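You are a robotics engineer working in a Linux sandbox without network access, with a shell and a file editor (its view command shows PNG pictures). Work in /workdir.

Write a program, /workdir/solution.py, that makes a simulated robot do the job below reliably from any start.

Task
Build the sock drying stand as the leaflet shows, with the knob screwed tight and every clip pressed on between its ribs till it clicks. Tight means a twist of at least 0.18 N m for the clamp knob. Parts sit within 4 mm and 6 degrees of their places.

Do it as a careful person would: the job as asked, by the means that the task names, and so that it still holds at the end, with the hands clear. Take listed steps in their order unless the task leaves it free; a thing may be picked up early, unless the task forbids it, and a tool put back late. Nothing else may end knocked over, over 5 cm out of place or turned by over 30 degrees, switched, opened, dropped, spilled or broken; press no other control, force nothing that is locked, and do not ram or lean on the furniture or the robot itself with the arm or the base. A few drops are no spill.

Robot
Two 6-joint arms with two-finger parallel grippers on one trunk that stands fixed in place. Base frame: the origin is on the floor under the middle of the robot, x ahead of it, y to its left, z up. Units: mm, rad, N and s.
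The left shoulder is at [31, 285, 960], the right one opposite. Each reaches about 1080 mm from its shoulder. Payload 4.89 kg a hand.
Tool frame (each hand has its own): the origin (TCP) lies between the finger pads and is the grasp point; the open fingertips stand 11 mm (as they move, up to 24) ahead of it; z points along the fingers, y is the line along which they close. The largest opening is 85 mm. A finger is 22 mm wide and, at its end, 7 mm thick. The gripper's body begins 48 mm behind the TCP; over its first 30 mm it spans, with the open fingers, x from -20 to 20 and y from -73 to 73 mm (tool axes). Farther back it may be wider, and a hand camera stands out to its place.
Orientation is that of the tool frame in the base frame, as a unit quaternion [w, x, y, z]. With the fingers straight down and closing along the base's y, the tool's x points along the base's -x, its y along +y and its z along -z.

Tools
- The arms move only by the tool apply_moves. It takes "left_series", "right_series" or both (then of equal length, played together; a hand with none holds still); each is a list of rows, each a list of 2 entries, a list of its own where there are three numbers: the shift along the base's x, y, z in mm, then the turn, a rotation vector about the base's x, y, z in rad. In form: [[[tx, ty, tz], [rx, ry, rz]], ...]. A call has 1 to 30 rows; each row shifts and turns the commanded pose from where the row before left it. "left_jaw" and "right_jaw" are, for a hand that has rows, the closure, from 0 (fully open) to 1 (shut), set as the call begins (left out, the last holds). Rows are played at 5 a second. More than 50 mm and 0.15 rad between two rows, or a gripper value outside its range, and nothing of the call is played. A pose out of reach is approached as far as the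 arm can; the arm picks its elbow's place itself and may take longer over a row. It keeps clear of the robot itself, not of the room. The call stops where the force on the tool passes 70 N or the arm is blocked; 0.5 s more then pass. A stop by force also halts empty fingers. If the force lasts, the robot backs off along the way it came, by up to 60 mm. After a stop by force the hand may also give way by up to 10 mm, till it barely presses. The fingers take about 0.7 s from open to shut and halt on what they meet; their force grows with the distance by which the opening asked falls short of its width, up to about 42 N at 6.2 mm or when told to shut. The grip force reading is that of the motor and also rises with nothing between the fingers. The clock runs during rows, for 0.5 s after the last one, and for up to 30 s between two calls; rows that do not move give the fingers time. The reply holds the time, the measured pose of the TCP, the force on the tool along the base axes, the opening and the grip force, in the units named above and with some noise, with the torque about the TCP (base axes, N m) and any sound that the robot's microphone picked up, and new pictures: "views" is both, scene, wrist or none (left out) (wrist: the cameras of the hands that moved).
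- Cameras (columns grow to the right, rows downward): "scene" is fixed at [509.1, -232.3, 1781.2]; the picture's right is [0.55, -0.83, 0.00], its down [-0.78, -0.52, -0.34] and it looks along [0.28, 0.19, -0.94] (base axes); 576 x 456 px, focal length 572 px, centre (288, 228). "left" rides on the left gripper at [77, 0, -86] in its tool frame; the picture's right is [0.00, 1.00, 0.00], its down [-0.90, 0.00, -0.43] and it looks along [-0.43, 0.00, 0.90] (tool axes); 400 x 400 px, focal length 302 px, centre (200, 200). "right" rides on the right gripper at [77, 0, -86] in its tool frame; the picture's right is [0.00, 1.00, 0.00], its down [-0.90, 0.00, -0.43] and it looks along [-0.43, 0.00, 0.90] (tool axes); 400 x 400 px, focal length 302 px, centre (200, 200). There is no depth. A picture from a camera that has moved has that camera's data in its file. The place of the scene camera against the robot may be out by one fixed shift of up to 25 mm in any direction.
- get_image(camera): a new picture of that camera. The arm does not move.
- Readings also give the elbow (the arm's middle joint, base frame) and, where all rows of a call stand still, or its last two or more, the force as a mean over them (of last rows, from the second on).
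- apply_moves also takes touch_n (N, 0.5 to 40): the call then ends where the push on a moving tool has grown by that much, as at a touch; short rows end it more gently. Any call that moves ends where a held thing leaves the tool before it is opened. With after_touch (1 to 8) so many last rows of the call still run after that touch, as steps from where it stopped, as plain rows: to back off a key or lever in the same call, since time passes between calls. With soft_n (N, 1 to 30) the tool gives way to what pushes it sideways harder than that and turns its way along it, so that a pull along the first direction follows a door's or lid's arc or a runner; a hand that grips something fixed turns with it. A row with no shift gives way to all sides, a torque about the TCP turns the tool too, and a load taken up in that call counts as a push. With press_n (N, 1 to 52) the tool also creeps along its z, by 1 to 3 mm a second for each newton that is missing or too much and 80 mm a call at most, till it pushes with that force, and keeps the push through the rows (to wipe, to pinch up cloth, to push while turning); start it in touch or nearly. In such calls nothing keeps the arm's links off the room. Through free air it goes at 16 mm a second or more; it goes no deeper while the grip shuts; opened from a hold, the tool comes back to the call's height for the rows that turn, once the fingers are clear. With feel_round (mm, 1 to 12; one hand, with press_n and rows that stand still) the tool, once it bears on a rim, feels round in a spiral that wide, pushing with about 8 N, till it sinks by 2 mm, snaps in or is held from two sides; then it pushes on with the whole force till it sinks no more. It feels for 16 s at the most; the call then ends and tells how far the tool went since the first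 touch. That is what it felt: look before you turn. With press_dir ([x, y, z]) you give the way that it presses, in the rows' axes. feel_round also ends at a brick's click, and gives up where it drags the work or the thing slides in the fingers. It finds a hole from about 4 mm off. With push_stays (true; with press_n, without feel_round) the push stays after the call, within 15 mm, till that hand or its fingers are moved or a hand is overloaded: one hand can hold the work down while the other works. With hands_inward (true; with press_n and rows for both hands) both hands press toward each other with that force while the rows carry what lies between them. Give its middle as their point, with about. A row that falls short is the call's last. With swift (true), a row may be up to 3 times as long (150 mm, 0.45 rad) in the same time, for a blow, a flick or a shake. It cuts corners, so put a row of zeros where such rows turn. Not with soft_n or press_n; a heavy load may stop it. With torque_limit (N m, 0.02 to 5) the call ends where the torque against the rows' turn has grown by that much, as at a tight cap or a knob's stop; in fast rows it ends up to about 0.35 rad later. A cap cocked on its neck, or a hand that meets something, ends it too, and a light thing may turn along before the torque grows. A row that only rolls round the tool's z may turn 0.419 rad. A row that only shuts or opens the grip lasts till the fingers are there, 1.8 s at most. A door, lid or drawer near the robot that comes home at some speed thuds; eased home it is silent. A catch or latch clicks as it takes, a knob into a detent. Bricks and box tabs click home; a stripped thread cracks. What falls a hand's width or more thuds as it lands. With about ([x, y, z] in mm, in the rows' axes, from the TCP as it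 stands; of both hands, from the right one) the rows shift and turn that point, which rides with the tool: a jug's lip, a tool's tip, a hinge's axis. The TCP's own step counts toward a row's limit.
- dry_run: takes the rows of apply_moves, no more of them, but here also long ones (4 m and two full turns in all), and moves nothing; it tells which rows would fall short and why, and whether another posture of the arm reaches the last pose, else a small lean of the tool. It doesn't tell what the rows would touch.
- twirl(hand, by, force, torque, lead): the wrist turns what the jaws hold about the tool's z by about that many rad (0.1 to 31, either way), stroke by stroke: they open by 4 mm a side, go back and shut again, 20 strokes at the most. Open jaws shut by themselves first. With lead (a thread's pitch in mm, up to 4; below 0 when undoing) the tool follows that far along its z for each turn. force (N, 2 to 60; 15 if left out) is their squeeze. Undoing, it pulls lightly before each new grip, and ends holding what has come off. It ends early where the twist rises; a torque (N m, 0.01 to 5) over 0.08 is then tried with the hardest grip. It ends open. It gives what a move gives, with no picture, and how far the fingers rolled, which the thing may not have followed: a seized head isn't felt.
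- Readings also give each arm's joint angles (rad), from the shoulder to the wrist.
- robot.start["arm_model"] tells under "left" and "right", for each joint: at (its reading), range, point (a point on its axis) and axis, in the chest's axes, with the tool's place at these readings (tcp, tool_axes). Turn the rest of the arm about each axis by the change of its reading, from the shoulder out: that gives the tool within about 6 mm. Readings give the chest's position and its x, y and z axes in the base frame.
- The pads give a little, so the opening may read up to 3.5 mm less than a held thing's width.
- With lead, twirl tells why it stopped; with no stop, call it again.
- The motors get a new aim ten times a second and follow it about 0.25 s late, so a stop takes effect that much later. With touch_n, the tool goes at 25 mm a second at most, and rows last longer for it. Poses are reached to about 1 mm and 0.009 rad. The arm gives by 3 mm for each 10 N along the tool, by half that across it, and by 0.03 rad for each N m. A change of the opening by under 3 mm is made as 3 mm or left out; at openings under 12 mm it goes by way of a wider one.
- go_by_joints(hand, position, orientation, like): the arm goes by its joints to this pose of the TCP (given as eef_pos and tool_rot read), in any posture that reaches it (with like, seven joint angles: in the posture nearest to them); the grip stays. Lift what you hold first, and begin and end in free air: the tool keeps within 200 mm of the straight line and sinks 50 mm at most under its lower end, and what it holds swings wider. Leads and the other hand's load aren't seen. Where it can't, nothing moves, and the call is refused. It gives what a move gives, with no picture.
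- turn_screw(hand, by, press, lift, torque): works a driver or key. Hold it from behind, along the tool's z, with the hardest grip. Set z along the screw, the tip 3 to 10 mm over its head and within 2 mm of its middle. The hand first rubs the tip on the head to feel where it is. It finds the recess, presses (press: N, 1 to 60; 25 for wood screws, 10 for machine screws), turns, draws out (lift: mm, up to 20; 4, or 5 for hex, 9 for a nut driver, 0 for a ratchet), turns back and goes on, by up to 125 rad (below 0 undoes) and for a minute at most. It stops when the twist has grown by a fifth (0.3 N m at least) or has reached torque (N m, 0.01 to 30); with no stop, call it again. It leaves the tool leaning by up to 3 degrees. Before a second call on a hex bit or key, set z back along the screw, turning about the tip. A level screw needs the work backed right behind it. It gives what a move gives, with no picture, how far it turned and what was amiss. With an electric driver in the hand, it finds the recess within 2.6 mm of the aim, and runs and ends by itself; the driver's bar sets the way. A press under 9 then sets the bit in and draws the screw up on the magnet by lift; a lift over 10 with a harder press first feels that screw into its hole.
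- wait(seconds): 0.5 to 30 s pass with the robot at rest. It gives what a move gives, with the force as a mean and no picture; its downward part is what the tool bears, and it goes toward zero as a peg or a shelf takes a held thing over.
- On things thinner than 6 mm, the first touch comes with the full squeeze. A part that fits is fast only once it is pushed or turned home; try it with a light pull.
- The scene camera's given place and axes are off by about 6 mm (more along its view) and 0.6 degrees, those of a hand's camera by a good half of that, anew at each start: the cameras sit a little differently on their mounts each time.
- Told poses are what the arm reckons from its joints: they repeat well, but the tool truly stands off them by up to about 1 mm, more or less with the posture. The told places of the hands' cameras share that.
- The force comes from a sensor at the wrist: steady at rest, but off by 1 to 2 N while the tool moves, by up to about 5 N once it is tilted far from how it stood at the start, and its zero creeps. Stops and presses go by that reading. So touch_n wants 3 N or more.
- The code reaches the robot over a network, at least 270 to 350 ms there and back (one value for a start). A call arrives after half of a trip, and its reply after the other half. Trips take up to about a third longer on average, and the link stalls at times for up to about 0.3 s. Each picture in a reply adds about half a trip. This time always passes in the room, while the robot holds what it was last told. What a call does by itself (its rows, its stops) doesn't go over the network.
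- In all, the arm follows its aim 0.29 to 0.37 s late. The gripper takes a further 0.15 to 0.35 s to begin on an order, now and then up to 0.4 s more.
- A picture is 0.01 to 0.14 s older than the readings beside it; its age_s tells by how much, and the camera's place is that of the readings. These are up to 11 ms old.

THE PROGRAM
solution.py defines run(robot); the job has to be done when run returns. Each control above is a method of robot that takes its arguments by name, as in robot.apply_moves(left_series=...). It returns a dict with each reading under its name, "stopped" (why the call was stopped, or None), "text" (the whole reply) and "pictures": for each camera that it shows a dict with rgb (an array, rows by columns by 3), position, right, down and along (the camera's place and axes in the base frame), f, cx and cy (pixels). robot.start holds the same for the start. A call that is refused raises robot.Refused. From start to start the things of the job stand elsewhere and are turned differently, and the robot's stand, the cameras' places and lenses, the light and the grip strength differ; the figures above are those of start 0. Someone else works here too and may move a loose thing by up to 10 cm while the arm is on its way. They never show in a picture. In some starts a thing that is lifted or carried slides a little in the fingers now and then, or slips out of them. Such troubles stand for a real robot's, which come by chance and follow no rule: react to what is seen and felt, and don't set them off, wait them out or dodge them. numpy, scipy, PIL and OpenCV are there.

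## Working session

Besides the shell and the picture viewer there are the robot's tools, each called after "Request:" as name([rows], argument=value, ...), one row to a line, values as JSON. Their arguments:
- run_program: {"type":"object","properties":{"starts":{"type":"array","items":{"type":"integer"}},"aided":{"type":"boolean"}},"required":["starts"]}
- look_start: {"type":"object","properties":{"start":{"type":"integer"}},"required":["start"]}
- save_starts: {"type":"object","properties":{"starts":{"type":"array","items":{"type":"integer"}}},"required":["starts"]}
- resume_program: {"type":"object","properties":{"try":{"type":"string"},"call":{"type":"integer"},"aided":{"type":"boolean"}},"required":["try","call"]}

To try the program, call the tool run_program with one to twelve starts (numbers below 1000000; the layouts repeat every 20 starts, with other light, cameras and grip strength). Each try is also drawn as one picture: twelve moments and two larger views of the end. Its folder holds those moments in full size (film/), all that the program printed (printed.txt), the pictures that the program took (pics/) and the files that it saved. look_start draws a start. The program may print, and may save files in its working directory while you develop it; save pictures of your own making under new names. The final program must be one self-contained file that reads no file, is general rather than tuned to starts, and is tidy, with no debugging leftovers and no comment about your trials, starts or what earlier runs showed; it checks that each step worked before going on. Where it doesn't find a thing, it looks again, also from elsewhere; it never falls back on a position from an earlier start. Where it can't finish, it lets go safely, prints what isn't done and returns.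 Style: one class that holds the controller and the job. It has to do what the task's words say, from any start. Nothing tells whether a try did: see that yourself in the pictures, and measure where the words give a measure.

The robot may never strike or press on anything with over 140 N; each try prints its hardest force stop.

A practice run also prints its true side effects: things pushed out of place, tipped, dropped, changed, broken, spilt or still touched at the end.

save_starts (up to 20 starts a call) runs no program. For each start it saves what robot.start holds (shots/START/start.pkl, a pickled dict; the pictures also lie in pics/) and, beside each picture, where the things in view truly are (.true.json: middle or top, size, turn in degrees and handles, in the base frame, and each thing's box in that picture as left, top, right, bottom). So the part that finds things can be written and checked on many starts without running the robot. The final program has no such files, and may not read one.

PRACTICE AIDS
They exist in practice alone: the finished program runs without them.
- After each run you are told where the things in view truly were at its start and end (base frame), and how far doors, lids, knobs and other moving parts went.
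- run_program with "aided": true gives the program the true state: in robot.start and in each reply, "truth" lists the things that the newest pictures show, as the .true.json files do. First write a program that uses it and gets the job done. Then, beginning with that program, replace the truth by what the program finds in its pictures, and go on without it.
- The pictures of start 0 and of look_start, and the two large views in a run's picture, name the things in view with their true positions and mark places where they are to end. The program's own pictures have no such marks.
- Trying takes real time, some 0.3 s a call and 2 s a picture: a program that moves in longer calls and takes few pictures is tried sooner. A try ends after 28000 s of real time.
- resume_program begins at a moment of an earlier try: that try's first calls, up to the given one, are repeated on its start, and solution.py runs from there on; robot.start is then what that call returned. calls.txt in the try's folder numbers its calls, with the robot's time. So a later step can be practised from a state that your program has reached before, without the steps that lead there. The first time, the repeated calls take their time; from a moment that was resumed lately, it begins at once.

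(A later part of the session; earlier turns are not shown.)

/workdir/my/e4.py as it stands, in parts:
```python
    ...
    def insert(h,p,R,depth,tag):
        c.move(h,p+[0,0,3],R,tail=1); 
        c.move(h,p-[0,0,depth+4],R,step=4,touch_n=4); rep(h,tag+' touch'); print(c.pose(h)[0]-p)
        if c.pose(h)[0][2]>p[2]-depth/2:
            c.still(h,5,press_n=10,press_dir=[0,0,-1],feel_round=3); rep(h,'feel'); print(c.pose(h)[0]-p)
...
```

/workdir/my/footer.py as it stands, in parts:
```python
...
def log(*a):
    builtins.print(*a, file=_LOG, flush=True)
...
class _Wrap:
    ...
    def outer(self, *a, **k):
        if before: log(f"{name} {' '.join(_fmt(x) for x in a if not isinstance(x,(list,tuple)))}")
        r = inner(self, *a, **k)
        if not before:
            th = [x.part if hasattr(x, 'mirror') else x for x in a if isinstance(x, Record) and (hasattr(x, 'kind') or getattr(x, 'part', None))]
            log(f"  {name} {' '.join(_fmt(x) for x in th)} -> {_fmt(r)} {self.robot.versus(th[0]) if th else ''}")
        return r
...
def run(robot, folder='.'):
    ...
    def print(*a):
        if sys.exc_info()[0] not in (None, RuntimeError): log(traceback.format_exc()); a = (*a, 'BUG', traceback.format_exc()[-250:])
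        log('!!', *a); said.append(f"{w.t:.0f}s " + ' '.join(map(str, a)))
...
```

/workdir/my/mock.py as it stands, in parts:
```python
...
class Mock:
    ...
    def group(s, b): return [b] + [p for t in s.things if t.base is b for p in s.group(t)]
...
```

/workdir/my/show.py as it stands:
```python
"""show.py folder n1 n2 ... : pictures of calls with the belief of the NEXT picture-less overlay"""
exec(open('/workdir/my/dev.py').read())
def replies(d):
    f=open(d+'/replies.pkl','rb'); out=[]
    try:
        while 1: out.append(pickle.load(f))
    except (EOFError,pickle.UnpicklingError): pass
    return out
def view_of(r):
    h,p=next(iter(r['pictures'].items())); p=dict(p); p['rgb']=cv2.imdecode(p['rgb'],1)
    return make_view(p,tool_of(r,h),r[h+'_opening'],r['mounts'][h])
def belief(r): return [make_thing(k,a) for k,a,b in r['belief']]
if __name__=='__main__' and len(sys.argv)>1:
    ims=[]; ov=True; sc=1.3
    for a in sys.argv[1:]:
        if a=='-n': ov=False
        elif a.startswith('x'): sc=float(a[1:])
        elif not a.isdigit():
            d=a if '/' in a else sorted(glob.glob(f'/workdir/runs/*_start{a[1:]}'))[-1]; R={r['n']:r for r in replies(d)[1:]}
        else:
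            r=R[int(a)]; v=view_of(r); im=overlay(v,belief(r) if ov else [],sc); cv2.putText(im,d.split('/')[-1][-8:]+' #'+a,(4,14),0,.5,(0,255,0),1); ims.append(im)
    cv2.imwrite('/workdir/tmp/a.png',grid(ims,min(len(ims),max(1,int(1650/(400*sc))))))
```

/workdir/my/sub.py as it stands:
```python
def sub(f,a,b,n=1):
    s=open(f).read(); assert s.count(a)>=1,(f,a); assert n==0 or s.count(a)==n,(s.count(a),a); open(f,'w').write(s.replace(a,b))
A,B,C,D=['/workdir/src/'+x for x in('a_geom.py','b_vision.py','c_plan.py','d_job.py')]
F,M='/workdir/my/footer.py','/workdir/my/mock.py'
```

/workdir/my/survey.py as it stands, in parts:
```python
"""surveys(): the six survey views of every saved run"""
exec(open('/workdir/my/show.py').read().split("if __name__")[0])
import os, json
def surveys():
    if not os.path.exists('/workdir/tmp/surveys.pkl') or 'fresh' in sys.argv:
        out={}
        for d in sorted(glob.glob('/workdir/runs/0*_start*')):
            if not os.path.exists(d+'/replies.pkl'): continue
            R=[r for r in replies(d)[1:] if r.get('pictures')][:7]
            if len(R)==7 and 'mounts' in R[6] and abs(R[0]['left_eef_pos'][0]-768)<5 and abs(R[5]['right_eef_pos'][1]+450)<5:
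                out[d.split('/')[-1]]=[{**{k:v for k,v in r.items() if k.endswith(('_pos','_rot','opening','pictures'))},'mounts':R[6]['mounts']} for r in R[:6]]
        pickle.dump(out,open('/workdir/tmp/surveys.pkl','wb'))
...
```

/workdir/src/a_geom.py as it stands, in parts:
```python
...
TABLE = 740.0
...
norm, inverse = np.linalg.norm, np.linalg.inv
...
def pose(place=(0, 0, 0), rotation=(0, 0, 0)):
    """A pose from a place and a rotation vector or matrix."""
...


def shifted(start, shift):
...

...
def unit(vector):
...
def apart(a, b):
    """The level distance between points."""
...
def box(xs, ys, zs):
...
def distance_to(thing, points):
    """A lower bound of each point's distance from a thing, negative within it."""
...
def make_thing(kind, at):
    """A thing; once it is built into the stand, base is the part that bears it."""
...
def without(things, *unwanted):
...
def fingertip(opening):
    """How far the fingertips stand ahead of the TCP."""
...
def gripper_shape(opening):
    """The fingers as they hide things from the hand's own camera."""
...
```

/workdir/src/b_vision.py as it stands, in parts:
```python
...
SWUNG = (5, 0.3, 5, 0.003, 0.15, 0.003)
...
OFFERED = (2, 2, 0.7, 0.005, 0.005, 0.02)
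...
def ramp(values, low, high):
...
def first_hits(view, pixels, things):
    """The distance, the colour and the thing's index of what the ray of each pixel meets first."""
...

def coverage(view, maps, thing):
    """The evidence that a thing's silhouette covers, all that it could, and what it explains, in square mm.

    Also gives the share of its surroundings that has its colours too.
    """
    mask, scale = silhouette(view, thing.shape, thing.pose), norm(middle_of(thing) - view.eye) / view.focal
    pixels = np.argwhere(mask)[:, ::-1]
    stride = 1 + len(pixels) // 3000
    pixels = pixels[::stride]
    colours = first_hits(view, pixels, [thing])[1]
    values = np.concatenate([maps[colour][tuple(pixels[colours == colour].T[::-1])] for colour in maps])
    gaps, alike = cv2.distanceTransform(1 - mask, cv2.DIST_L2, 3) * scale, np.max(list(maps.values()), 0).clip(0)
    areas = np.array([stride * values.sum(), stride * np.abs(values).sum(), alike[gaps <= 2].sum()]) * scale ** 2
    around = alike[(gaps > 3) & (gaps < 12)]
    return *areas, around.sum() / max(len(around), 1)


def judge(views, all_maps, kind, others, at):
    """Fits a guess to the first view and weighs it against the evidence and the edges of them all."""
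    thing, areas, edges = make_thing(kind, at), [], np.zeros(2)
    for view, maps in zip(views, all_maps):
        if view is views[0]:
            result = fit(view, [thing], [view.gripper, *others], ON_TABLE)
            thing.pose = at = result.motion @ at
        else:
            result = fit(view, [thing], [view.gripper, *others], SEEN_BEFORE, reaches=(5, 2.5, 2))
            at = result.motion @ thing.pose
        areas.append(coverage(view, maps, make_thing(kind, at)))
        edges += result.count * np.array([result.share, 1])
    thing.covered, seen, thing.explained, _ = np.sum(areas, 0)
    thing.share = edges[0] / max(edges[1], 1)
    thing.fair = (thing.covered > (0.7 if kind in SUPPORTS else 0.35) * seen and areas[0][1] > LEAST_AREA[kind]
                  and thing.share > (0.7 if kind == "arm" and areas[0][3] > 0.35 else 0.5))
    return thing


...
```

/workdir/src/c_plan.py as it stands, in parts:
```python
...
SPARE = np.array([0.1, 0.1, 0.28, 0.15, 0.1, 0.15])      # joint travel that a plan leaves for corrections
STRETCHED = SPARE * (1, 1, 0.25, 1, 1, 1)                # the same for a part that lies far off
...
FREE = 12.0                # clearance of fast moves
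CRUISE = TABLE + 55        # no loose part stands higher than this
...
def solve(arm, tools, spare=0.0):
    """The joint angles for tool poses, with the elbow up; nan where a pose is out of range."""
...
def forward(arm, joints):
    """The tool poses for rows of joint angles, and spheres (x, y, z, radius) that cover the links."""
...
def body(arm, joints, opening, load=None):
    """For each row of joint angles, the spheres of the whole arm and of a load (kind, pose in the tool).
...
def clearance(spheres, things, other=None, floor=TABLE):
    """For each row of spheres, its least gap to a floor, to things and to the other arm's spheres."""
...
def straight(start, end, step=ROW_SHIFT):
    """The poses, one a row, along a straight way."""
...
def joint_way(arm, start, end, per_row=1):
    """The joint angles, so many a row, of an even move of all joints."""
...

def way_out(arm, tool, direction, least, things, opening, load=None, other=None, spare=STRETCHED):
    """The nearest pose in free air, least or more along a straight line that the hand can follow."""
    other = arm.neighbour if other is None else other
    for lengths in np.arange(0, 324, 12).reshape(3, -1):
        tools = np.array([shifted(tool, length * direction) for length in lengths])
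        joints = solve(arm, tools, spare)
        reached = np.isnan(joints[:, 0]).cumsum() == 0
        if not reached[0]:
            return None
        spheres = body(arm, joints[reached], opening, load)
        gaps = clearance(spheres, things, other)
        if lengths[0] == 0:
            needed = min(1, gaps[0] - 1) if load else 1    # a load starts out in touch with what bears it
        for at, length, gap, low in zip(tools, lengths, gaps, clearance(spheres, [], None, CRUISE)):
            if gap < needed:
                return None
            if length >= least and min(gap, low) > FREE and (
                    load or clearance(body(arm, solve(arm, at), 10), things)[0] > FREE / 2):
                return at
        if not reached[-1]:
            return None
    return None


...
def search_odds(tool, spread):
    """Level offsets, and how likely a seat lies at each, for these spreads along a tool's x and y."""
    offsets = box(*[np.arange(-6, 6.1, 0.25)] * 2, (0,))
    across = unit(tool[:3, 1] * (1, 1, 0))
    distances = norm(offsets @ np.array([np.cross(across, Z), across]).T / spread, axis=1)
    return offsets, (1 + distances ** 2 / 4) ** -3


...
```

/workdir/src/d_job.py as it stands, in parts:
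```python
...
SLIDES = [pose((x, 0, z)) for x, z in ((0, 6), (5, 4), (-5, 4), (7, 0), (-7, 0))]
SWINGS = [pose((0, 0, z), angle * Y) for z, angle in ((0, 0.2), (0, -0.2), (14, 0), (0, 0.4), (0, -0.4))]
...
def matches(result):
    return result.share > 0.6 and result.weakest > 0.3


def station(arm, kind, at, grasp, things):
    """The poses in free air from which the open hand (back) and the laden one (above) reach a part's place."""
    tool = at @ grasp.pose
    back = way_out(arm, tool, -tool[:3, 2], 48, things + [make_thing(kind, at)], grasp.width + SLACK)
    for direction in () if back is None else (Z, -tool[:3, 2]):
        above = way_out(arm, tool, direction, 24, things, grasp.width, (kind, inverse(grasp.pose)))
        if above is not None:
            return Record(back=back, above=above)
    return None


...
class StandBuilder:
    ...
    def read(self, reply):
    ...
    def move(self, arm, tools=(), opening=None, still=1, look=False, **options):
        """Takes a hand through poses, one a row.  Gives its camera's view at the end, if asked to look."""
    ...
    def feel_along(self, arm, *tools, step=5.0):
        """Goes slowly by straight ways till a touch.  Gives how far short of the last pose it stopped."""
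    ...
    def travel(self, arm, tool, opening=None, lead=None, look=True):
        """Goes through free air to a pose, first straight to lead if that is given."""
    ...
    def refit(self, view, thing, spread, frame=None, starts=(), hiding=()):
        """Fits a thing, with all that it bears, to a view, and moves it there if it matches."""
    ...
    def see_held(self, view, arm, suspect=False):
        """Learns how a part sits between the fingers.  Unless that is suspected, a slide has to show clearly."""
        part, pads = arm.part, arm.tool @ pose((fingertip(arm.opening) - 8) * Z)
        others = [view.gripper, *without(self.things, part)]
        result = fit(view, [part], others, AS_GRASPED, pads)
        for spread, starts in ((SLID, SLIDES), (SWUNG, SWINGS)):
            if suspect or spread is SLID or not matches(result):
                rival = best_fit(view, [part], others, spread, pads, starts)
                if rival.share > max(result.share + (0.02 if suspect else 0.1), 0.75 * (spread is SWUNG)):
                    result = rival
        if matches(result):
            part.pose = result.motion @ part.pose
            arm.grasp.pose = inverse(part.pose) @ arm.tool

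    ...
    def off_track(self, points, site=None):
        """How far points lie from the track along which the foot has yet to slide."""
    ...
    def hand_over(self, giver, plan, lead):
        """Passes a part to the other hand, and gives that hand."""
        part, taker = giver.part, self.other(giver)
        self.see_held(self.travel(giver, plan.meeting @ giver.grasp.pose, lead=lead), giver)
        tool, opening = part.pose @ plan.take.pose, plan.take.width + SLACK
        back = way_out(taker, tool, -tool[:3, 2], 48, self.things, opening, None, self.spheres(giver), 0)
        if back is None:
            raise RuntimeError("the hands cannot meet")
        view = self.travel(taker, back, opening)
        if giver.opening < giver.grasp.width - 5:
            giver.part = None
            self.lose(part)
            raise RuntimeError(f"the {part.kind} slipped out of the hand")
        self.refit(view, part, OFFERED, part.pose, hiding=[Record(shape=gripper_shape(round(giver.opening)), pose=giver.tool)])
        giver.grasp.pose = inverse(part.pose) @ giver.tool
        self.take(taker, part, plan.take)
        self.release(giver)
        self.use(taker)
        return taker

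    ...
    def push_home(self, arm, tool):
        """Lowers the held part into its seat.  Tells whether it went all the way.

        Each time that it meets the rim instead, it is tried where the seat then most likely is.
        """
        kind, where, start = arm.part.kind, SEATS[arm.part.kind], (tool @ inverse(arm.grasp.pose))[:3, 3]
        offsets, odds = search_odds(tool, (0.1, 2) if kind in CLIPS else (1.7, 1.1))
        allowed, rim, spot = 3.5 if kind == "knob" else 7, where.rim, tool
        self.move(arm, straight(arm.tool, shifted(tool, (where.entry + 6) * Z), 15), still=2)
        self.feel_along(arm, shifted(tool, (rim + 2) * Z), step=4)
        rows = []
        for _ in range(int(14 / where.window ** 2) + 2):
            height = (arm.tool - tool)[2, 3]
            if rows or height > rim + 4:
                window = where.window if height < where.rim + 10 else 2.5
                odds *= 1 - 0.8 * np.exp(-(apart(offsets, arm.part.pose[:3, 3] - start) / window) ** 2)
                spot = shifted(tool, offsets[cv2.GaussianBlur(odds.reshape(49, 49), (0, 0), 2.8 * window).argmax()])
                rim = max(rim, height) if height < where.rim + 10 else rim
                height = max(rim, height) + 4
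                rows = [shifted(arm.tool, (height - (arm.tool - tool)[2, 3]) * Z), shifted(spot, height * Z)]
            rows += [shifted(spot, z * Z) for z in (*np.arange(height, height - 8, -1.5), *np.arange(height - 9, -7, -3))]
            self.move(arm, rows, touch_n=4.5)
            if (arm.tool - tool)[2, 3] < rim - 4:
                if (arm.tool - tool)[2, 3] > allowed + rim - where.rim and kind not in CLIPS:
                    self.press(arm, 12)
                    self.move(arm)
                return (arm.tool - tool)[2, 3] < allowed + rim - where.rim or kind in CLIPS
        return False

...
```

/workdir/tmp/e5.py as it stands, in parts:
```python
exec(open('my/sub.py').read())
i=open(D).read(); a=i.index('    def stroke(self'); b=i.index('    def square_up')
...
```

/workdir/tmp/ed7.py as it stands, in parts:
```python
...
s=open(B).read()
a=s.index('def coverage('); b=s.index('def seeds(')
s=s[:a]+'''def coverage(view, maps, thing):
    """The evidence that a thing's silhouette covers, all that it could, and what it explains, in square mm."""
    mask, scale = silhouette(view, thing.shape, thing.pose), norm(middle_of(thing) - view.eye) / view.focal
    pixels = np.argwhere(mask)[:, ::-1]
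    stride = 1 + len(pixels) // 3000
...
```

```bash
cd /workdir && cat > my/sh.sh <<'EOF'
#!/bin/bash
# sh.sh RUNDIR RANGE : compact lines of a log
sed -n "$2p" $(ls -d /workdir/runs/*_start$1/log.txt | tail -1) | sed 's/ cpu[0-9.]*//; s/ *\(left\|right\) joints allow.*//; s/, /,/g; s/stopped in row/ST/; s/(.* hand): the force.*//; s/.views.: .wrist./V/; s/.\(left\|right\)_jaw.: /j/; s/.touch_n.: 4.5/T/' | cut -c1-${3:-170}; echo
EOF
chmod +x my/sh.sh; my/sh.sh 109 176,204;  my/sh.sh 110 24,44; my/sh.sh 110 280,298
```

```text
  push_home arm@[724.0,-33.0,957.0] -> True err[2.8,5.4,-49.1] yaw-103/-103.0 tilt0/0
    #98 t317.1 r n1 {j0.65} p[717.4,-59.6,984.7] F[0.1,-1.1,1.0] Tz0.0 o29.7 g0.1
    #99 t319.3 r n5 {V} p[717.4,-58.2,1032.1] F[0.2,0.1,-0.3] Tz-0.02 o29.7 g0.0
  refit pole@[726.0,-18.0,752.0] -> fit(n442 s0.91 w0.83) err[-0.5,-1.2,-0.5] yaw-103/77.0 tilt0/0
  refit hub@[727.0,-18.0,930.0] -> fit(n440 s0.94 w0.85) err[0.0,-2.1,-0.0] yaw77/77.0 tilt0/0
  refit arm@[732.0,1.0,954.0] -> fit(n53 s1.00 w1.00) err[-1.1,-2.2,-0.5] yaw78/77.0 tilt3/3
  refit arm@[723.0,-38.0,954.0] -> fit(n159 s0.96 w0.67) err[0.3,-2.2,0.4] yaw-103/-103.0 tilt2/3
  fit_seated arm@[723.0,-38.0,954.0] -> fit(n159 s1.00 w1.00) err[0.3,-2.2,0.4] yaw-103/-103.0 tilt2/3
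carry_out plan(arm@[865.0,258.0,746.0] up[0.0,1.0,0.0] left w8 dir[0.63,-0.31,-0.71] cost5.2 HANDOVER@[748.0,199.0,1071.0] seat@[747.0,-23.0,954.0])
    #100 t323.7 r n14 {} p[519.6,-450.1,1050.1] F[0.0,0.1,-0.5] Tz-0.01 o29.7 g0.0
    #101 t327.3 l n13 {V,j0.69} p[783.9,298.2,835.2] F[0.3,0.3,-1.9] Tz-0.06 o25.5 g0.1
  refit arm@[865.0,258.0,746.0] -> fit(n100 s0.53 w0.52) err[2.5,-2.7,0.0] yaw64/63.0 tilt90/90
!! Setback: the arm is not where it was.
search 
  found_seated arm@[865.0,258.0,746.0] -> False err[2.5,-2.7,0.0] yaw64/63.0 tilt90/90
    #102 t332.3 l n18 {V,j0.0} p[891.2,314.9,962.4] F[0.2,-0.3,-0.7] Tz0.0 o85.1 g0.0
  restore arm@[863.0,260.0,746.0] -> None err[-0.2,-0.7,0.0] yaw64/63.0 tilt90/90
carry_out plan(arm@[863.0,260.0,746.0] up[-0.0,1.0,-0.0] left w8 dir[0.63,-0.31,-0.71] cost5.0 HANDOVER@[748.0,199.0,1071.0] seat@[747.0,-23.0,954.0])
    #103 t337.9 l n18 {V,j0.69} p[781.6,299.4,835.6] F[0.6,0.2,-2.0] Tz-0.08 o25.5 g0.1
  refit arm@[863.0,260.0,746.0] -> fit(n102 s0.50 w0.47) err[-0.2,-0.7,0.0] yaw64/63.0 tilt90/90
!! Setback: the arm is not where it was.
search 
  found_seated arm@[863.0,260.0,746.0] -> False err[-0.2,-0.7,0.0] yaw64/63.0 tilt90/90
    #104 t341.2 l n10 {V,j0.0} p[888.8,316.3,962.0] F[0.4,0.5,-1.1] Tz0.01 o85.1 g0.0
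  restore arm@[863.0,259.0,746.0] -> None err[0.5,-1.6,0.0] yaw64/63.0 tilt90/90
carry_out plan(arm@[863.0,259.0,746.0] up[0.0,1.0,0.0] left w8 dir[0.63,-0.31,-0.71] cost5.0 HANDOVER@[748.0,199.0,1071.0] seat@[747.0,-23.0,954.0])
    #105 t348.0 l n24 {V,j0.69} p[782.7,299.0,836.0] F[0.5,0.3,-2.4] Tz-0.07 o26.4 g0.1
  refit arm@[862.0,261.0,746.0] -> fit(n171 s0.96 w0.82) err[-0.5,0.2,0.0] yaw64/63.0 tilt90/90
take left arm@[862.0,261.0,746.0] .

    #16 t60.9 r n9 {V} p[620.9,300.9,864.5] F[0.8,-0.8,-1.1] Tz0.05 o39.7 g0.0
  refit blue@[752.0,301.0,740.0] -> fit(n141 s0.98 w0.96) err[-4.1,-0.1,0.5] yaw-0/180.0 tilt0/0
slide_foot 
    #17 t65.2 r n15 {V,j0.41} p[726.4,18.8,856.6] F[-0.1,0.5,-0.2] Tz-0.01 o50.5 g0.1
  refit foot@[728.0,20.0,740.0] -> fit(n259 s0.96 w0.86) err[0.9,1.0,0.0] yaw34/33.0 tilt0/0
take right foot@[728.0,20.0,740.0] .
    #18 t69.8 r n17 {T} p[728.2,19.9,784.6] F[-0.6,0.2,0.3] Tz0.01 o50.5 g0.0
    #19 t71.3 r n1 {j1.0} p[726.8,19.1,784.8] F[-5.2,-1.6,3.0] Tz-0.24 o31.9 g26.0
    #20 t73.6 r n7 {} p[716.1,-43.5,781.2] F[-0.8,4.9,-0.1] Tz-0.11 o36.0 g26.0
    #21 t76.8 r n11 {} p[715.6,-45.9,783.0] F[0.2,-0.6,-9.6] Tz0.02 o34.4 g25.6
    #22 t80.0 r n11 {} p[714.8,-44.8,784.6] F[0.0,-0.4,-10.7] Tz0.0 o34.1 g26.0
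    #23 t83.1 r n11 {} p[715.4,-45.1,785.0] F[0.0,-0.5,-10.6] Tz0.0 o34.1 g26.0
    #24 t86.0 r n1 {j0.41} p[716.0,-45.0,781.9] F[-0.2,-0.2,0.3] Tz0.0 o50.8 g0.0
    #25 t88.0 r n5 {V} p[715.1,-45.1,841.3] F[0.0,0.1,-0.3] Tz-0.02 o50.8 g0.1
!! Setback: the foot sits askew in the hand.
slide_foot 
    #26 t89.8 r n3 {V,j0.41} p[714.9,-45.3,856.5] F[-0.2,-0.3,-0.4] Tz-0.01 o50.8 g0.1
  refit foot@[711.0,-43.0,740.0] -> fit(n268 s0.97 w0.92) err[0.3,0.4,0.0] yaw72/71.0 tilt0/0
take right foot@[711.0,-43.0,740.0] .
    #27 t94.4 r n17 {T} p[711.8,-41.9,784.3] F[0.2,0.2,-0.2] Tz0.02 o50.5 g0.1
    #28 t96.2 r n1 {j1.0} p[711.2,-43.4,784.8] F[-2.1,-4.0,0.7] Tz0.01 o31.9 g25.3

  refit pole@[715.0,-47.0,752.0] -> fit(n552 s0.74 w0.62) err[1.1,-0.6,-0.6] yaw-13/166.0 tilt1/1
  refit hub@[716.0,-45.0,930.0] -> fit(n544 s0.82 w0.78) err[0.5,-0.4,-0.1] yaw77/-103.0 tilt5/3
  refit arm@[738.0,-50.0,952.0] -> fit(n130 s0.97 w0.85) err[-0.0,-0.4,-1.1] yaw-13/-13.0 tilt5/5
  refit arm@[714.0,-65.0,954.0] -> fit(n99 s0.70 w0.17) err[-0.0,-0.0,-3.5] yaw-104/-104.0 tilt5/6
  refit arm@[723.0,-26.0,953.0] -> fit(n114 s0.94 w0.80) err[0.3,-0.8,-2.8] yaw76/77.0 tilt6/4
  fit_seated arm@[738.0,-50.0,952.0] -> fit(n131 s0.98 w0.86) err[-0.0,-0.4,-1.1] yaw-13/-13.0 tilt5/5
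!! Setback: no hand can get at the arm.
search 
  found_seated arm@[935.0,489.0,746.0] -> False err[23.3,-1.1,-16.0] yaw-83/-83.0 tilt90/0
    #167 t521.8 r n13 {} p[520.1,-449.8,1050.6] F[0.2,0.4,-0.3] Tz-0.01 o30.1 g0.0
    #168 t525.0 l n11 {V,j0.0} p[881.8,427.1,952.3] F[0.6,-0.8,0.5] Tz0.04 o84.9 g0.1
  restore arm@[949.0,375.0,746.0] -> None err[21.9,7.8,-16.0] yaw97/-83.0 tilt90/0
!! Setback: no hand can get at the arm.
search 
  found_seated arm@[949.0,375.0,746.0] -> False err[21.9,7.8,-16.0] yaw97/-83.0 tilt90/0
    #169 t528.6 l n3 {V,j0.0} p[881.5,435.8,953.2] F[0.3,-1.1,0.1] Tz0.05 o84.9 g0.1
  restore arm@[934.0,497.0,746.0] -> None err[21.8,7.1,-16.0] yaw-83/-83.0 tilt90/0
carry_out plan(arm@[934.0,497.0,746.0] up[0.0,1.0,0.0] left w14 dir[0.03,-0.26,-0.97] cost0.6 HANDOVER@[701.0,246.0,882.0] seat@[701.0,-41.0,955.0])
    #170 t534.0 l n16 {V,j0.62} p[933.6,434.5,839.3] F[0.3,-0.4,1.8] Tz-0.02 o31.6 g0.1
```

```bash
cd /workdir && my/sh.sh 110 298,316 200 | grep -v "^    #"; python3 my/show.py s110 168 169 170 x1.2 >/dev/null; python3 - <<'EOF'
import re,glob,numpy as np
rows=[]
for f in glob.glob('/workdir/runs/010_*/log.txt'):
    L=open(f).read().split('\n')
    for i,l in enumerate(L):
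        m=re.match(r'\s+refit (\w+)@\[.*?, (\d+)\.0\] -> fit\(n(\d+) s([\d.]+) w([\d.]+)\) err\[(.*?)\]',l)
        if m and int(m.group(2))<800 and not(m.group(1)=='pole' and int(m.group(2))==752):
            e=np.linalg.norm(eval(m.group(6))[:2]); s,w=float(m.group(4)),float(m.group(5))
            if s<.8 or w<.5 or e>5: rows.append((s,w,round(e,1),m.group(1),f[18:26],i))
for r in sorted(rows): print(r)
EOF
```

```text
  refit arm@[934.0,497.0,746.0] -> fit(n92 s0.57 w0.03) err[21.8,7.1,-16.0] yaw-83/-83.0 tilt90/0
!! Setback: the arm is not where it was.
search 
  found_seated arm@[934.0,497.0,746.0] -> False err[21.8,7.1,-16.0] yaw-83/-83.0 tilt90/0
  restore arm@[915.0,490.0,764.0] -> None err[1.1,-0.3,0.5] yaw-83/-83.0 tilt0/0
carry_out plan(arm@[915.0,490.0,764.0] up[-0.0,-0.0,1.0] left w12 dir[-0.06,0.5,-0.87] cost2.7 HANDOVER@[719.0,143.0,945.0] seat@[701.0,-41.0,955.0])
  refit arm@[915.0,489.0,764.0] -> fit(n136 s0.99 w0.99) err[1.2,-1.5,0.5] yaw-83/-83.0 tilt0/0
take left arm@[915.0,489.0,764.0] .
hand_over left plan(arm@[915.0,489.0,764.0] up[0.0,-0.0,1.0] left w12 dir[-0.06,0.5,-0.87] cost2.7 HANDOVER@[719.0,143.0,945.0] seat@[701.0,-41.0,955.0]) [925.5,400.9,865.3] hd96.8 up[-0.5,0.0,-0.87]
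  see_held arm@[719.0,144.0,945.0] -> None err[1.0,1.2,-0.1] yaw70/70.0 tilt15/15
  refit arm@[719.0,140.0,944.0] -> fit(n131 s0.84 w0.82) err[0.8,-2.0,0.0] yaw70/70.0 tilt15/15

(0.0, 0.01, np.float64(166.1), 'blue', 'start109', 430)
(0.27, 0.06, np.float64(400.7), 'arm', 'start112', 175)
(0.45, 0.08, np.float64(63.0), 'arm', 'start106', 157)
(0.5, 0.47, np.float64(0.7), 'arm', 'start109', 194)
(0.53, 0.52, np.float64(3.7), 'arm', 'start109', 186)
(0.57, 0.03, np.float64(22.9), 'arm', 'start110', 298)
(0.68, 0.43, np.float64(6.4), 'arm', 'start103', 176)
(0.71, 0.57, np.float64(1.0), 'foot', 'start109', 74)
(0.75, 0.45, np.float64(1.7), 'blue', 'start109', 50)
(0.78, 0.61, np.float64(0.6), 'foot', 'start109', 66)
(0.98, 0.96, np.float64(5.7), 'blue', 'start119', 357)
```

View /workdir/tmp/a.png

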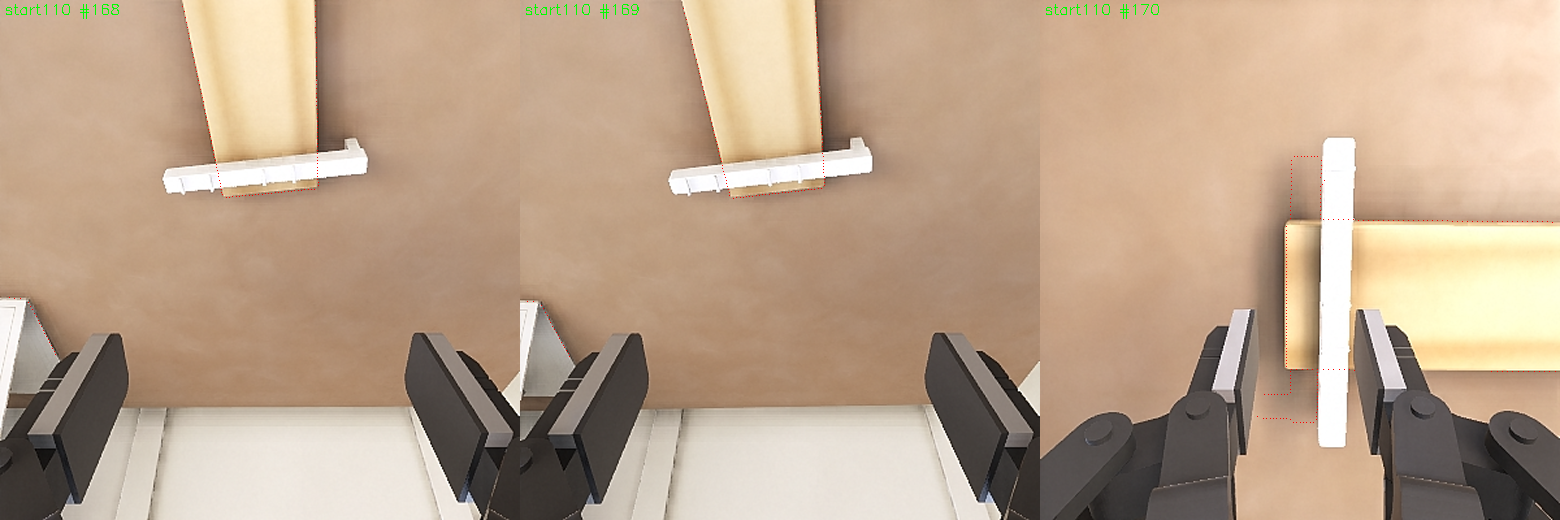

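```bash
cd /workdir && cat > tmp/e6.py <<'EOF'
exec(open('my/sub.py').read())
sub(B,"def coverage(view, maps, thing):","def coverage(view, maps, thing, others):")
sub(B,'''    colours = first_hits(view, pixels, [thing])[1]
    values = np.concatenate([maps[colour][tuple(pixels[colours == colour].T[::-1])] for colour in maps])
''','''    _, colours, owner = first_hits(view, pixels, [thing, *others])
    values = np.concatenate([maps[colour][tuple(pixels[(colours == colour) & (owner == 0)].T[::-1])] for colour in maps])
''')
sub(B,"coverage(view, maps, make_thing(kind, at)))","coverage(view, maps, make_thing(kind, at), others))")
sub(D,"    return result.share > 0.6 and result.weakest > 0.3","    return result.weakest > 0.3 and result.share + result.weakest > 0.9")
sub(D,'''        self.refit(view, part, OFFERED, part.pose, hiding=[Record(shape=gripper_shape(round(giver.opening)), pose=giver.tool)])
''','''        hiding = [Record(shape=gripper_shape(round(giver.opening)), pose=giver.tool)]
        if not matches(self.refit(view, part, OFFERED, part.pose, hiding=hiding)):
            self.refit(view, part, SWUNG, between_pads(giver), SLIDES + SWINGS, hiding)
''')
sub(D,'''        part, pads = arm.part, arm.tool @ pose((fingertip(arm.opening) - 8) * Z)
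''','''        part, pads = arm.part, between_pads(arm)
''')
sub(D,'''def station(arm''','''def between_pads(arm):
    return arm.tool @ pose((fingertip(arm.opening) - 8) * Z)


def station(arm''')
sub(D,'''                spot = shifted(tool, offsets[cv2.GaussianBlur(odds.reshape(49, 49), (0, 0), 2.8 * window).argmax()])''',
'''                spot = shifted(tool, offsets.reshape(-1, 3)[cv2.GaussianBlur(odds, (0, 0), 2.8 * window).argmax()])''')
sub(C,'''    offsets = box(*[np.arange(-6, 6.1, 0.25)] * 2, (0,))
''','''    steps = np.arange(-6, 6.1, 0.25)
    offsets = box(steps, steps, (0,)).reshape(len(steps), -1, 3)
''')
sub(C,'''.T / spread, axis=1)''','''.T / spread, axis=-1)''')
sub(C,'"""Level offsets, and','"""A grid of level offsets, and')
EOF
python3 tmp/e6.py; export OPENBLAS_NUM_THREADS=1; python3 my/stest.py 2>&1 | sed 's/area.*worst/worst/' | cut -c1-120; python3 my/score.py 010 find 2>&1 | tail -12 | cut -c1-200
```

```text
009_start100 lay0 n18 worst3.4 minshare0.74 5s MISS arm [998.0, 355.0, 749.0] d18
009_start101 lay1 n18 worst7.8 minshare0.71 6s 
009_start104 lay4 n18 worst2.6 minshare0.85 6s 
009_start108 lay8 n18 worst3.9 minshare0.72 6s 
009_start110 lay10 n18 worst3.0 minshare0.72 6s 
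009_start111 lay11 n18 worst6.8 minshare0.50 7s MISS arm [994.0, 189.0, 746.0] d8
009_start113 lay13 n18 worst2.4 minshare0.72 7s 
009_start115 lay15 n18 worst3.3 minshare0.65 6s 
009_start116 lay16 n18 worst3.6 minshare0.66 6s 
009_start117 lay17 n18 worst3.8 minshare0.67 6s 
009_start118 lay18 n18 worst3.8 minshare0.59 7s 
009_start119 lay19 n18 worst3.5 minshare0.65 6s 
010_start102 lay2 n18 worst2.7 minshare0.79 6s 
010_start103 lay3 n18 worst3.4 minshare0.73 7s 
010_start105 lay5 n18 worst2.4 minshare0.73 5s 
010_start106 lay6 n18 worst2.1 minshare0.60 8s MISS arm [917.0, 277.0, 746.0] d63
010_start107 lay7 n18 worst4.3 minshare0.75 6s 
010_start109 lay9 n18 worst4.1 minshare0.66 6s 
010_start110 lay10 n18 worst2.2 minshare0.76 6s 
010_start112 lay12 n18 worst5.5 minshare0.52 6s 
010_start114 lay14 n18 worst3.2 minshare0.84 6s 
010_start117 lay17 n18 worst3.6 minshare0.69 6s 
010_start118 lay18 n18 worst3.8 minshare0.61 7s 
010_start119 lay19 n18 worst3.6 minshare0.53 6s 
arm Counter({'ok': 22, 'wrong': 1, 'none': 1}) ['109#104w', '112#120n']
blue Counter({'ok': 40, 'none': 2}) ['112#5n', '112#147n']
foot Counter({'ok': 23, 'none': 3}) ['114#180n', '114#182n', '114#185n']
hub Counter({'ok': 8}) []
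knob Counter({'ok': 12, 'wrong': 1}) ['112#5w']
pole Counter({'ok': 8}) []
yellow Counter({'ok': 15}) []
```

```bash
cd /workdir && export OPENBLAS_NUM_THREADS=1; cat my/all.sh; my/all.sh 0:1 1 2 3 4 5 6 7 9 12 14 17 2>&1 | cut -c1-260
```

```text
#!/bin/bash
# all.sh layouts... : two mock processes
export OPENBLAS_NUM_THREADS=1; cd /workdir
printf '%s\n' "$@" | xargs -P2 -n1 python3 my/mock.py 2>&1 | grep -v 'setbacks;\|^ *$' | cut -c1-${W:-420}
== 1: built 15/15 screw 37.9 stops 15 presses 13 sim 713s wall 31s  
== 0:1: built 15/15 screw 37.9 stops 35 presses 8 sim 825s wall 36s 333s HIT hand-arm; 338s HIT hand-arm; 339s DROP arm 
      297s the arm is not where it was. 334s something lies where the arm was to go. 341s the arm is not where it was.
== 2: built 15/15 screw 37.9 stops 19 presses 10 sim 754s wall 36s  
== 3: built 15/15 screw 37.9 stops 30 presses 8 sim 669s wall 33s  
== 5: built 15/15 screw 37.9 stops 34 presses 8 sim 704s wall 32s  
== 4: built 15/15 screw 37.9 stops 23 presses 8 sim 867s wall 44s  
      756s the yellow does not go into its seat.
== 6: built 15/15 screw 37.9 stops 31 presses 11 sim 773s wall 38s  
      256s the arm is not where it was.
== 7: built 15/15 screw 37.9 stops 21 presses 8 sim 698s wall 32s  
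== 9: built 15/15 screw 37.9 stops 18 presses 8 sim 892s wall 42s  
      162s the foot sits askew in the hand.
== 12: built 15/15 screw 37.9 stops 26 presses 10 sim 838s wall 39s  
== 14: built 1/15 screw 0.0 stops 5 presses 0 sim 118s wall 19s  
      118s there is no free way for the hand. 118s there is no free way for the hand. 118s there is no free way for the hand. 118s there is no free way for the hand. 118s there is no free way for the hand. 118s there is no free way for the hand. 118s there is 
== 17: built 15/15 screw 37.9 stops 18 presses 11 sim 900s wall 45s  
```

```bash
cd /workdir && grep -n -m1 -B14 -A6 "no free way" tmp/m14_0/log.txt | sed 's/ cpu[0-9.]*//; s/, /,/g' | cut -c1-200; echo; grep -n -m1 -B12 -A12 "HIT hand-arm" tmp/m0_1/log.txt | sed 's/ cpu[0-9.]*//; s/, /,/g' | cut -c1-200
```

```text
47-  see_held pole@[714.0,-30.0,804.0] -> None err[-0.2,0.0,-0.1] yaw77/77 tilt0/0
48-    #29 t101.2 l n3 {} p[711.7,-44.0,878.7] F[0,0,0] Tz0 o15.5 g0  
49-    #30 t102.4 l n2 {'touch_n': 4.5} p[711.7,-44.0,874.8] F[0,0,0] Tz0 o15.5 g0  
50-    #31 t103.9 l n18 {'touch_n': 4.5} p[711.7,-44.0,872.5] F[0,0,0] Tz0 o15.5 g0 force seated 
51-    #32 t105.9 l n21 {'touch_n': 4.5} p[711.4,-45.0,873.0] F[0,0,0] Tz0 o15.5 g0 force seated 
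52-    #33 t108.1 l n21 {'touch_n': 4.5} p[711.9,-43.0,872.5] F[0,0,0] Tz0 o15.5 g0 force seated 
53-    #34 t110.2 l n21 {'touch_n': 4.5} p[712.5,-44.3,872.5] F[0,0,0] Tz0 o15.5 g0 force seated 
54-    #35 t114.7 l n21 {'touch_n': 4.5} p[710.9,-43.8,841.0] F[0,0,0] Tz0 o15.5 g0 force seated 
55-  push_home pole@[714.0,-30.0,752.0] -> True err[-0.8,0.2,-52.0] yaw77/77 tilt0/0
56-    #36 t116.2 l n1 {'left_jaw': 0.6} p[710.9,-43.8,841.0] F[0,0,0] Tz0 o34.0 g0  
57-    #37 t118.1 l n5 {'views': 'wrist'} p[703.2,-76.9,874.9] F[0,0,0] Tz0 o34.0 g0  
58-  refit pole@[715.0,-30.0,752.0] -> fit(n50 s1.00 w1.00) err[-0.2,0.2,0.0] yaw77/77 tilt0/0
59-  fit_seated pole@[715.0,-30.0,752.0] -> fit(n50 s1.00 w1.00) err[-0.2,0.2,0.0] yaw77/77 tilt0/0
60-carry_out plan(hub@[668.0,-319.0,740.0] up[0.0,-0.0,1.0] right w58 dir[-0.0,0.0,-1.0] cost1.0 seat@[715.0,-29.0,930.0])
61:!! Setback: there is no free way for the hand.
62-carry_out plan(hub@[668.0,-319.0,740.0] up[0.0,-0.0,1.0] right w58 dir[0.0,0.0,-1.0] cost1.4 seat@[715.0,-29.0,930.0])
63-!! Setback: there is no free way for the hand.
64-carry_out plan(hub@[668.0,-319.0,740.0] up[0.0,-0.0,1.0] right w58 dir[0.0,0.0,-1.0] cost1.7 seat@[715.0,-29.0,930.0])
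65-!! Setback: there is no free way for the hand.
66-carry_out plan(hub@[668.0,-319.0,740.0] up[0.0,-0.0,1.0] right w58 dir[0.07,-0.25,-0.97] cost1.7 seat@[715.0,-29.0,930.0])
67-!! Setback: there is no free way for the hand.

197-  found_seated arm@[940.0,275.0,760.0] -> False err[-47.5,-21.9,-0.0] yaw81/81 tilt9/9
198-    #106 t317.5 l n6 {'views': 'wrist','left_jaw': 0.0} p[888.4,341.4,952.6] F[0,0,0] Tz0 o85.0 g0  
199-  restore arm@[1007.0,270.0,760.0] -> None err[0.1,-0.0,-0.0] yaw118/118 tilt9/9
200-carry_out plan(arm@[1007.0,270.0,760.0] up[-0.2,-0.0,1.0] left w12 dir[0.12,-0.23,-0.97] cost2.7 SETDOWN@[796.9,120.7,760.1] hd90.0 up[-0.15,0.0,0.99])
201-    #107 t321.7 l n12 {'views': 'wrist','left_jaw': 0.65} p[983.7,313.8,840.3] F[0,0,0] Tz0 o30.0 g0  
202-  refit arm@[1007.0,270.0,760.0] -> fit(n155 s1.00 w1.00) err[0.1,-0.0,-0.0] yaw118/118 tilt9/9
203-take left arm@[1007.0,270.0,760.0] .
204-    #108 t325.8 l n15 {'touch_n': 4.5} p[991.0,300.1,782.2] F[0,0,0] Tz0 o30.0 g0  
205-    #109 t327.4 l n1 {'left_jaw': 1.0} p[991.0,300.1,782.2] F[0,0,0] Tz0 o11.5 g0  
206-set_down left [796.9,120.7,760.1] hd90.0 up[-0.15,0.0,0.99] [991.0,300.1,854.3] hd118.2 up[0.26,-0.0,-0.97]
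207-    #110 t330.6 l n12 {'views': 'wrist'} p[796.8,176.4,863.4] F[0,0,0] Tz0 o11.5 g0  
208-  see_held arm@[797.0,143.0,841.0] -> None err[0.1,0.0,0.1] yaw90/90 tilt9/9
209:    ** mock: HIT hand-arm
210-    #111 t333.0 l n23 {'touch_n': 4.5} p[796.8,154.5,856.4] F[0,0,0] Tz0 o11.5 g0 force hand-arm 
211-    #112 t334.2 l n2 {} p[796.9,176.4,863.3] F[0,0,0] Tz0 o11.5 g0  
212-!! Setback: something lies where the arm was to go.
213-put_away left
214-set_down left [796.9,120.7,760.1] hd90.0 up[-0.15,0.0,0.99]
215-    #113 t335.7 l n3 {'views': 'wrist'} p[796.8,176.4,863.3] F[0,0,0] Tz0 o11.5 g0  
216-  see_held arm@[797.0,143.0,841.0] -> None err[0.1,0.0,0.2] yaw90/90 tilt9/9
217-    ** mock: HIT hand-arm
218-    #114 t338.1 l n23 {'touch_n': 4.5} p[796.8,154.5,856.4] F[0,0,0] Tz0 o11.5 g0 force hand-arm 
219-    ** mock: DROP arm
220-    #115 t339.6 l n1 {'left_jaw': 0.65} p[796.8,154.5,856.4] F[0,0,0] Tz0 o30.0 g0  
221-    #116 t341.4 l n5 {'views': 'wrist'} p[796.8,170.2,914.3] F[0,0,0] Tz0 o30.0 g0  
```

```bash
cd /workdir && cat > tmp/dbg.py <<'EOF'
import sys; sys.argv=['x']
src=open('/workdir/my/mock.py').read().split("if __name__")[0]; exec(src)
_r=route
def route(*a):
    r=_r(*a)
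    if r is None:
        arm=a[0]; pickle.dump((vars(arm)|{'part':None},a[1],a[2],[(t.kind,t.pose) for t in a[3]],*a[4:]),open('/workdir/tmp/route.pkl','wb')); raise KeyboardInterrupt
    return r
M=Mock(14,0,0); run(M,'/workdir/tmp/m14_0')
EOF
OPENBLAS_NUM_THREADS=1 python3 tmp/dbg.py | cut -c1-100 | tail -1; cat > tmp/dbg2.py <<'EOF'
exec(open('/workdir/my/dev.py').read())
np.set_printoptions(precision=2,suppress=True)
arm,start,end,things,other,opening,load,front=pickle.load(open('/workdir/tmp/route.pkl','rb'))
arm=Record(**arm); things=[make_thing(*t) for t in things]
print(arm.name,start,end,arm.limits.T)
tool=forward(arm,start)[0][0]; print(tool)
def g(j):
    s=body(arm,j,opening,load); return [round(clearance(s,[],None,CRUISE).min()),round(clearance(s,[],other,0).min())]+[(t.kind,round(x)) for t in things if (x:=clearance(s,[t],None,0).min())<24]
print(g(start))
inward=unit((arm.base-tool[:3,3])*(1,1,0))
for up in (25,70,130,200,280):
  for sh in (0*X,50*inward,130*inward,-150*arm.mirror[1]*Y):
    j=solve(arm,shifted(tool,up*Z+sh),SPARE); j0=solve(arm,shifted(tool,up*Z+sh))
    print(up,sh,j0 if np.isnan(j[0]) else (g(j),g(joint_way(arm,start,j,3)),g(joint_way(arm,j,end,3))))
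EOF
python3 tmp/dbg2.py | cut -c1-200
```

```text
 calls 37 cpu 11
left [0.68 1.26 0.33 1.17 2.26 2.18] [-0.36 -0.09  1.9   1.81  1.57 -0.36] [[-2.93 -1.62  0.07 -1.11  0.25 -3.01]
 [ 2.93  1.91  2.82  4.72  2.8   3.01]]
[[ -0.16  -0.97   0.16 703.24]
 [ -0.69   0.22   0.69 -76.89]
 [ -0.71  -0.    -0.71 874.88]
 [  0.     0.     0.     1.  ]]
[57, 124, ('pole', 18)]
25 [0. 0. 0.] [0.68 1.26 0.25 1.1  2.26 2.18]
25 [-39.57  30.57   0.  ] ([82, 118, ('pole', 4)], [62, 117, ('pole', 4)], [87, 135, ('pole', -19)])
25 [-102.88   79.47    0.  ] ([82, 141], [60, 118, ('pole', 3)], [87, 157, ('pole', 22)])
25 [  0. 150.   0.] ([82, 241, ('pole', -23)], [60, 133, ('pole', -33)], [87, 258, ('pole', -16)])
70 [0. 0. 0.] [nan nan nan nan nan nan]
70 [-39.57  30.57   0.  ] ([127, 117, ('pole', 4)], [70, 115, ('pole', -1)], [132, 137, ('pole', -15)])
70 [-102.88   79.47    0.  ] ([127, 141], [63, 116, ('pole', 3)], [131, 160])
70 [  0. 150.   0.] ([127, 241, ('pole', -7)], [64, 132, ('pole', -27)], [131, 259, ('pole', -4)])
130 [0. 0. 0.] [nan nan nan nan nan nan]
130 [-39.57  30.57   0.  ] ([187, 128, ('pole', 14)], [69, 116, ('pole', 4)], [190, 148, ('pole', 9)])
130 [-102.88   79.47    0.  ] ([187, 153], [68, 115, ('pole', -1)], [189, 172])
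130 [  0. 150.   0.] ([187, 250, ('pole', 13)], [67, 130, ('pole', -4)], [189, 268, ('pole', 14)])
200 [0. 0. 0.] [nan nan nan nan nan nan]
200 [-39.57  30.57   0.  ] [0.68 1.09 0.15 0.82 2.26 2.18]
200 [-102.88   79.47    0.  ] ([257, 159], [70, 115, ('pole', 3)], [232, 178])
200 [  0. 150.   0.] ([248, 263], [70, 128, ('pole', 2)], [232, 281])
280 [0. 0. 0.] [nan nan nan nan nan nan]
280 [-39.57  30.57   0.  ] [nan nan nan nan nan nan]
280 [-102.88   79.47    0.  ] ([252, 164], [72, 116, ('pole', 5)], [232, 183])
280 [  0. 150.   0.] ([242, 264], [70, 126, ('pole', 1)], [232, 282])
```

```bash
cd /workdir && cat > tmp/e7.py <<'EOF'
exec(open('my/sub.py').read())
i=open(C).read(); a=i.index('def route('); b=i.index('def way_out')
open(C,'w').write(i[:a]+'''def vias(arm, joints, laden):
    """Postures near this one that a way may lead through, and what each costs in mm of the way."""
    tool = forward(arm, joints)[0][0]
    inward, across = unit((arm.base - tool[:3, 3]) * (1, 1, 0)), -arm.mirror[1] * Y
    shifts = [0 * X, 50 * inward, 130 * inward, 150 * across, 300 * across] + [70 * X, 140 * X] * laden
    plain = solve(arm, [shifted(tool, up * Z + shift) for up in (25, 70, 130, 200, 280) for shift in shifts]
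                  + [shifted(tool, -back * tool[:3, 2]) for back in (40, 90)])
    postures = np.vstack([plain, joints + STRAYS])
    within = ((postures > arm.limits[:, 0] + STRETCHED) & (postures < arm.limits[:, 1] - STRETCHED)).all(1)
    return postures[within], np.repeat((10, 400), (len(plain), len(STRAYS)))[within]


def route(arm, start, end, things, other, opening, load, front, margin):
    """The tool poses, one a row, of the shortest free way between two postures, or None.

    A load is carried well in from the front, so that it is over the table if it falls.
    """
    def gaps(joints):
        spheres = body(arm, joints, opening, load)
        return np.column_stack([clearance(spheres, [], None, CRUISE), clearance(spheres, things, other)])

    @functools.lru_cache(maxsize=None)
    def free(a, b):
        return (gaps(joint_way(arm, postures[a], postures[b], 3)) > np.minimum(needed[a], needed[b])).all()

    postures, costs = map(np.concatenate, zip(([start, end], [0, 0]), *(vias(arm, joints, bool(load)) for joints in (start, end))))
    room = gaps(postures)
    needed = np.vstack([np.minimum(margin, room[:2]) - 2, np.full_like(room[2:], margin)])
    places = forward(arm, postures)[0][:, :3, 3]
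    costs = np.where((room > needed).all(1), costs + 4 * np.maximum(front + 160 - places[:, 0], 0) * bool(load), np.inf)
    lengths = cdist(places, places) + costs + 1
    if load:    # the first leg counts as near the front unless it ends farther in
        lengths[0, 1] += costs[0] + costs[1]
    for _ in range(500):
        previous, way = dijkstra(lengths, indices=0, return_predecessors=True)[1], [1]
        while way[0] > 0:
            way.insert(0, previous[way[0]])
        if way[0] < 0:
            break
        legs = list(zip(way, way[1:]))
        barred = next((leg for leg in sorted(legs, key=min) if not free(*leg)), None)
        if not barred:
            return list(forward(arm, np.vstack([joint_way(arm, postures[a], postures[b]) for a, b in legs]))[0])
        lengths[barred] = np.inf
    return None


'''+i[b:])
EOF
echo
```

```text
(no output)
```

```bash
cd /workdir && python3 - <<'EOF'
s=open('tmp/e7.py').read()
a=s.index("    postures, costs = map(np.concatenate"); b=s.index("    for _ in range(500)")
s=s[:a]+'''    (first, first_costs), (last, last_costs) = (vias(arm, joints, bool(load)) for joints in (start, end))
    postures = np.vstack([start, end, first, last])
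    places, room = forward(arm, postures)[0][:, :3, 3], gaps(postures)
    needed = np.vstack([np.minimum(margin, room[:2]) - 2, np.full_like(room[2:], margin)])
    lengths = np.hypot(cdist(places, places), 200 * cdist(postures, postures, "chebyshev"))
    for share in (0.15, 0.5, 0.85) if load else ():
        lengths *= 1 + ramp(np.add.outer(share * places[:, 0], (1 - share) * places[:, 0]) - front, 120, 10)
    lengths += np.where((room > needed).all(1), np.concatenate([(1, 1), first_costs, last_costs]), np.inf)
'''+s[b:]
s+='''
sub(A,"from scipy.spatial import ConvexHull","from scipy.sparse.csgraph import dijkstra\\nfrom scipy.spatial import ConvexHull")
sub(C,"CRUISE = TABLE + 55        # no loose part stands higher than this\\n","CRUISE = TABLE + 55        # no loose part stands higher than this\\nSTRAYS = np.random.default_rng(0).normal(size=(40, 6)) * np.geomspace(0.05, 0.4, 40)[:, None]\\n")
sub(D,"""        way = not np.isnan([start, end]).any() and route(
            arm, start, end, without(self.things, arm.part), self.spheres(self.other(arm)),
            arm.opening if opening is None else (arm.opening, opening), load, self.area[0][0] if load else 0)
""","""        find_way = functools.partial(
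            route, arm, start, end, without(self.things, arm.part), self.spheres(self.other(arm)),
            arm.opening if opening is None else (arm.opening, opening), load, load and self.area[0][0])
        way = not np.isnan([start, end]).any() and (find_way(FREE) or not load and find_way(FREE / 3))
""")
sub(D,"""        stops = station(arm, part.kind, at, arm.grasp, without(self.things, part))
        above = stops.above if stops else shifted(at @ arm.grasp.pose, 70 * Z)
        self.see_held(self.travel(arm, above, lead=lead), arm)
        tool = at @ arm.grasp.pose
        short = self.feel_along(arm, shifted(tool, (above - tool)[:3, 3] * Z), shifted(tool, -3 * Z))
        if short > 12 and not arm.grasp.balked:
            arm.grasp.balked = True
            self.move(arm, straight(arm.tool, above, 25))
""","""        stops = station(arm, part.kind, at, arm.grasp, without(self.things, part))
        rise = (stops.above - at @ arm.grasp.pose)[:3, 3] if stops else 70 * Z
        self.see_held(self.travel(arm, shifted(at @ arm.grasp.pose, rise), lead=lead), arm)
        tool = at @ arm.grasp.pose
        if self.feel_along(arm, shifted(tool, rise), shifted(tool, -3 * Z)) > 12 and len(self.shunned) < 8:
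            self.shunned.append(at[:3, 3])
            self.move(arm, straight(arm.tool, shifted(tool, rise), 25))
""")
sub(D,"width=grasp.width, balked=False)","width=grasp.width)")
sub(D,"self.things, self.lost = [], []","self.things, self.lost, self.shunned = [], [], []")
sub(D,"""        room = np.min([distance_to(thing, points) for thing in without(self.things, part)] + [self.off_track(points)], 0)
""","""        room = np.min([distance_to(thing, points) for thing in without(self.things, part)] + [self.off_track(points)]
                      + [apart(points, point) - 30 for point in self.shunned], 0)
""")
'''
open('tmp/e7.py','w').write(s)
EOF
python3 tmp/e7.py; export OPENBLAS_NUM_THREADS=1; my/all.sh 0:1 1 2 3 4 5 6 7 9 12 14 17 2>&1 | cut -c1-260
```

```text
== 1: built 15/15 screw 37.9 stops 15 presses 12 sim 704s wall 33s  
== 0:1: built 15/15 screw 37.9 stops 47 presses 8 sim 829s wall 37s  
      297s the arm is not where it was.
== 2: built 15/15 screw 37.9 stops 20 presses 11 sim 759s wall 35s  
== 3: built 15/15 screw 37.9 stops 28 presses 8 sim 665s wall 32s  
== 5: built 15/15 screw 37.9 stops 34 presses 8 sim 700s wall 32s  
== 4: built 15/15 screw 37.9 stops 19 presses 8 sim 790s wall 37s  
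== 7: built 15/15 screw 37.9 stops 21 presses 8 sim 694s wall 33s  
== 6: built 15/15 screw 37.9 stops 23 presses 11 sim 752s wall 40s  
      239s the arm is not where it was.
== 9: built 15/15 screw 37.9 stops 19 presses 8 sim 886s wall 42s  
      161s the foot sits askew in the hand.
== 12: built 15/15 screw 37.9 stops 24 presses 10 sim 828s wall 41s  
== 14: built 15/15 screw 37.9 stops 21 presses 58 sim 1001s wall 43s  
== 17: built 15/15 screw 37.9 stops 21 presses 10 sim 894s wall 53s  
```

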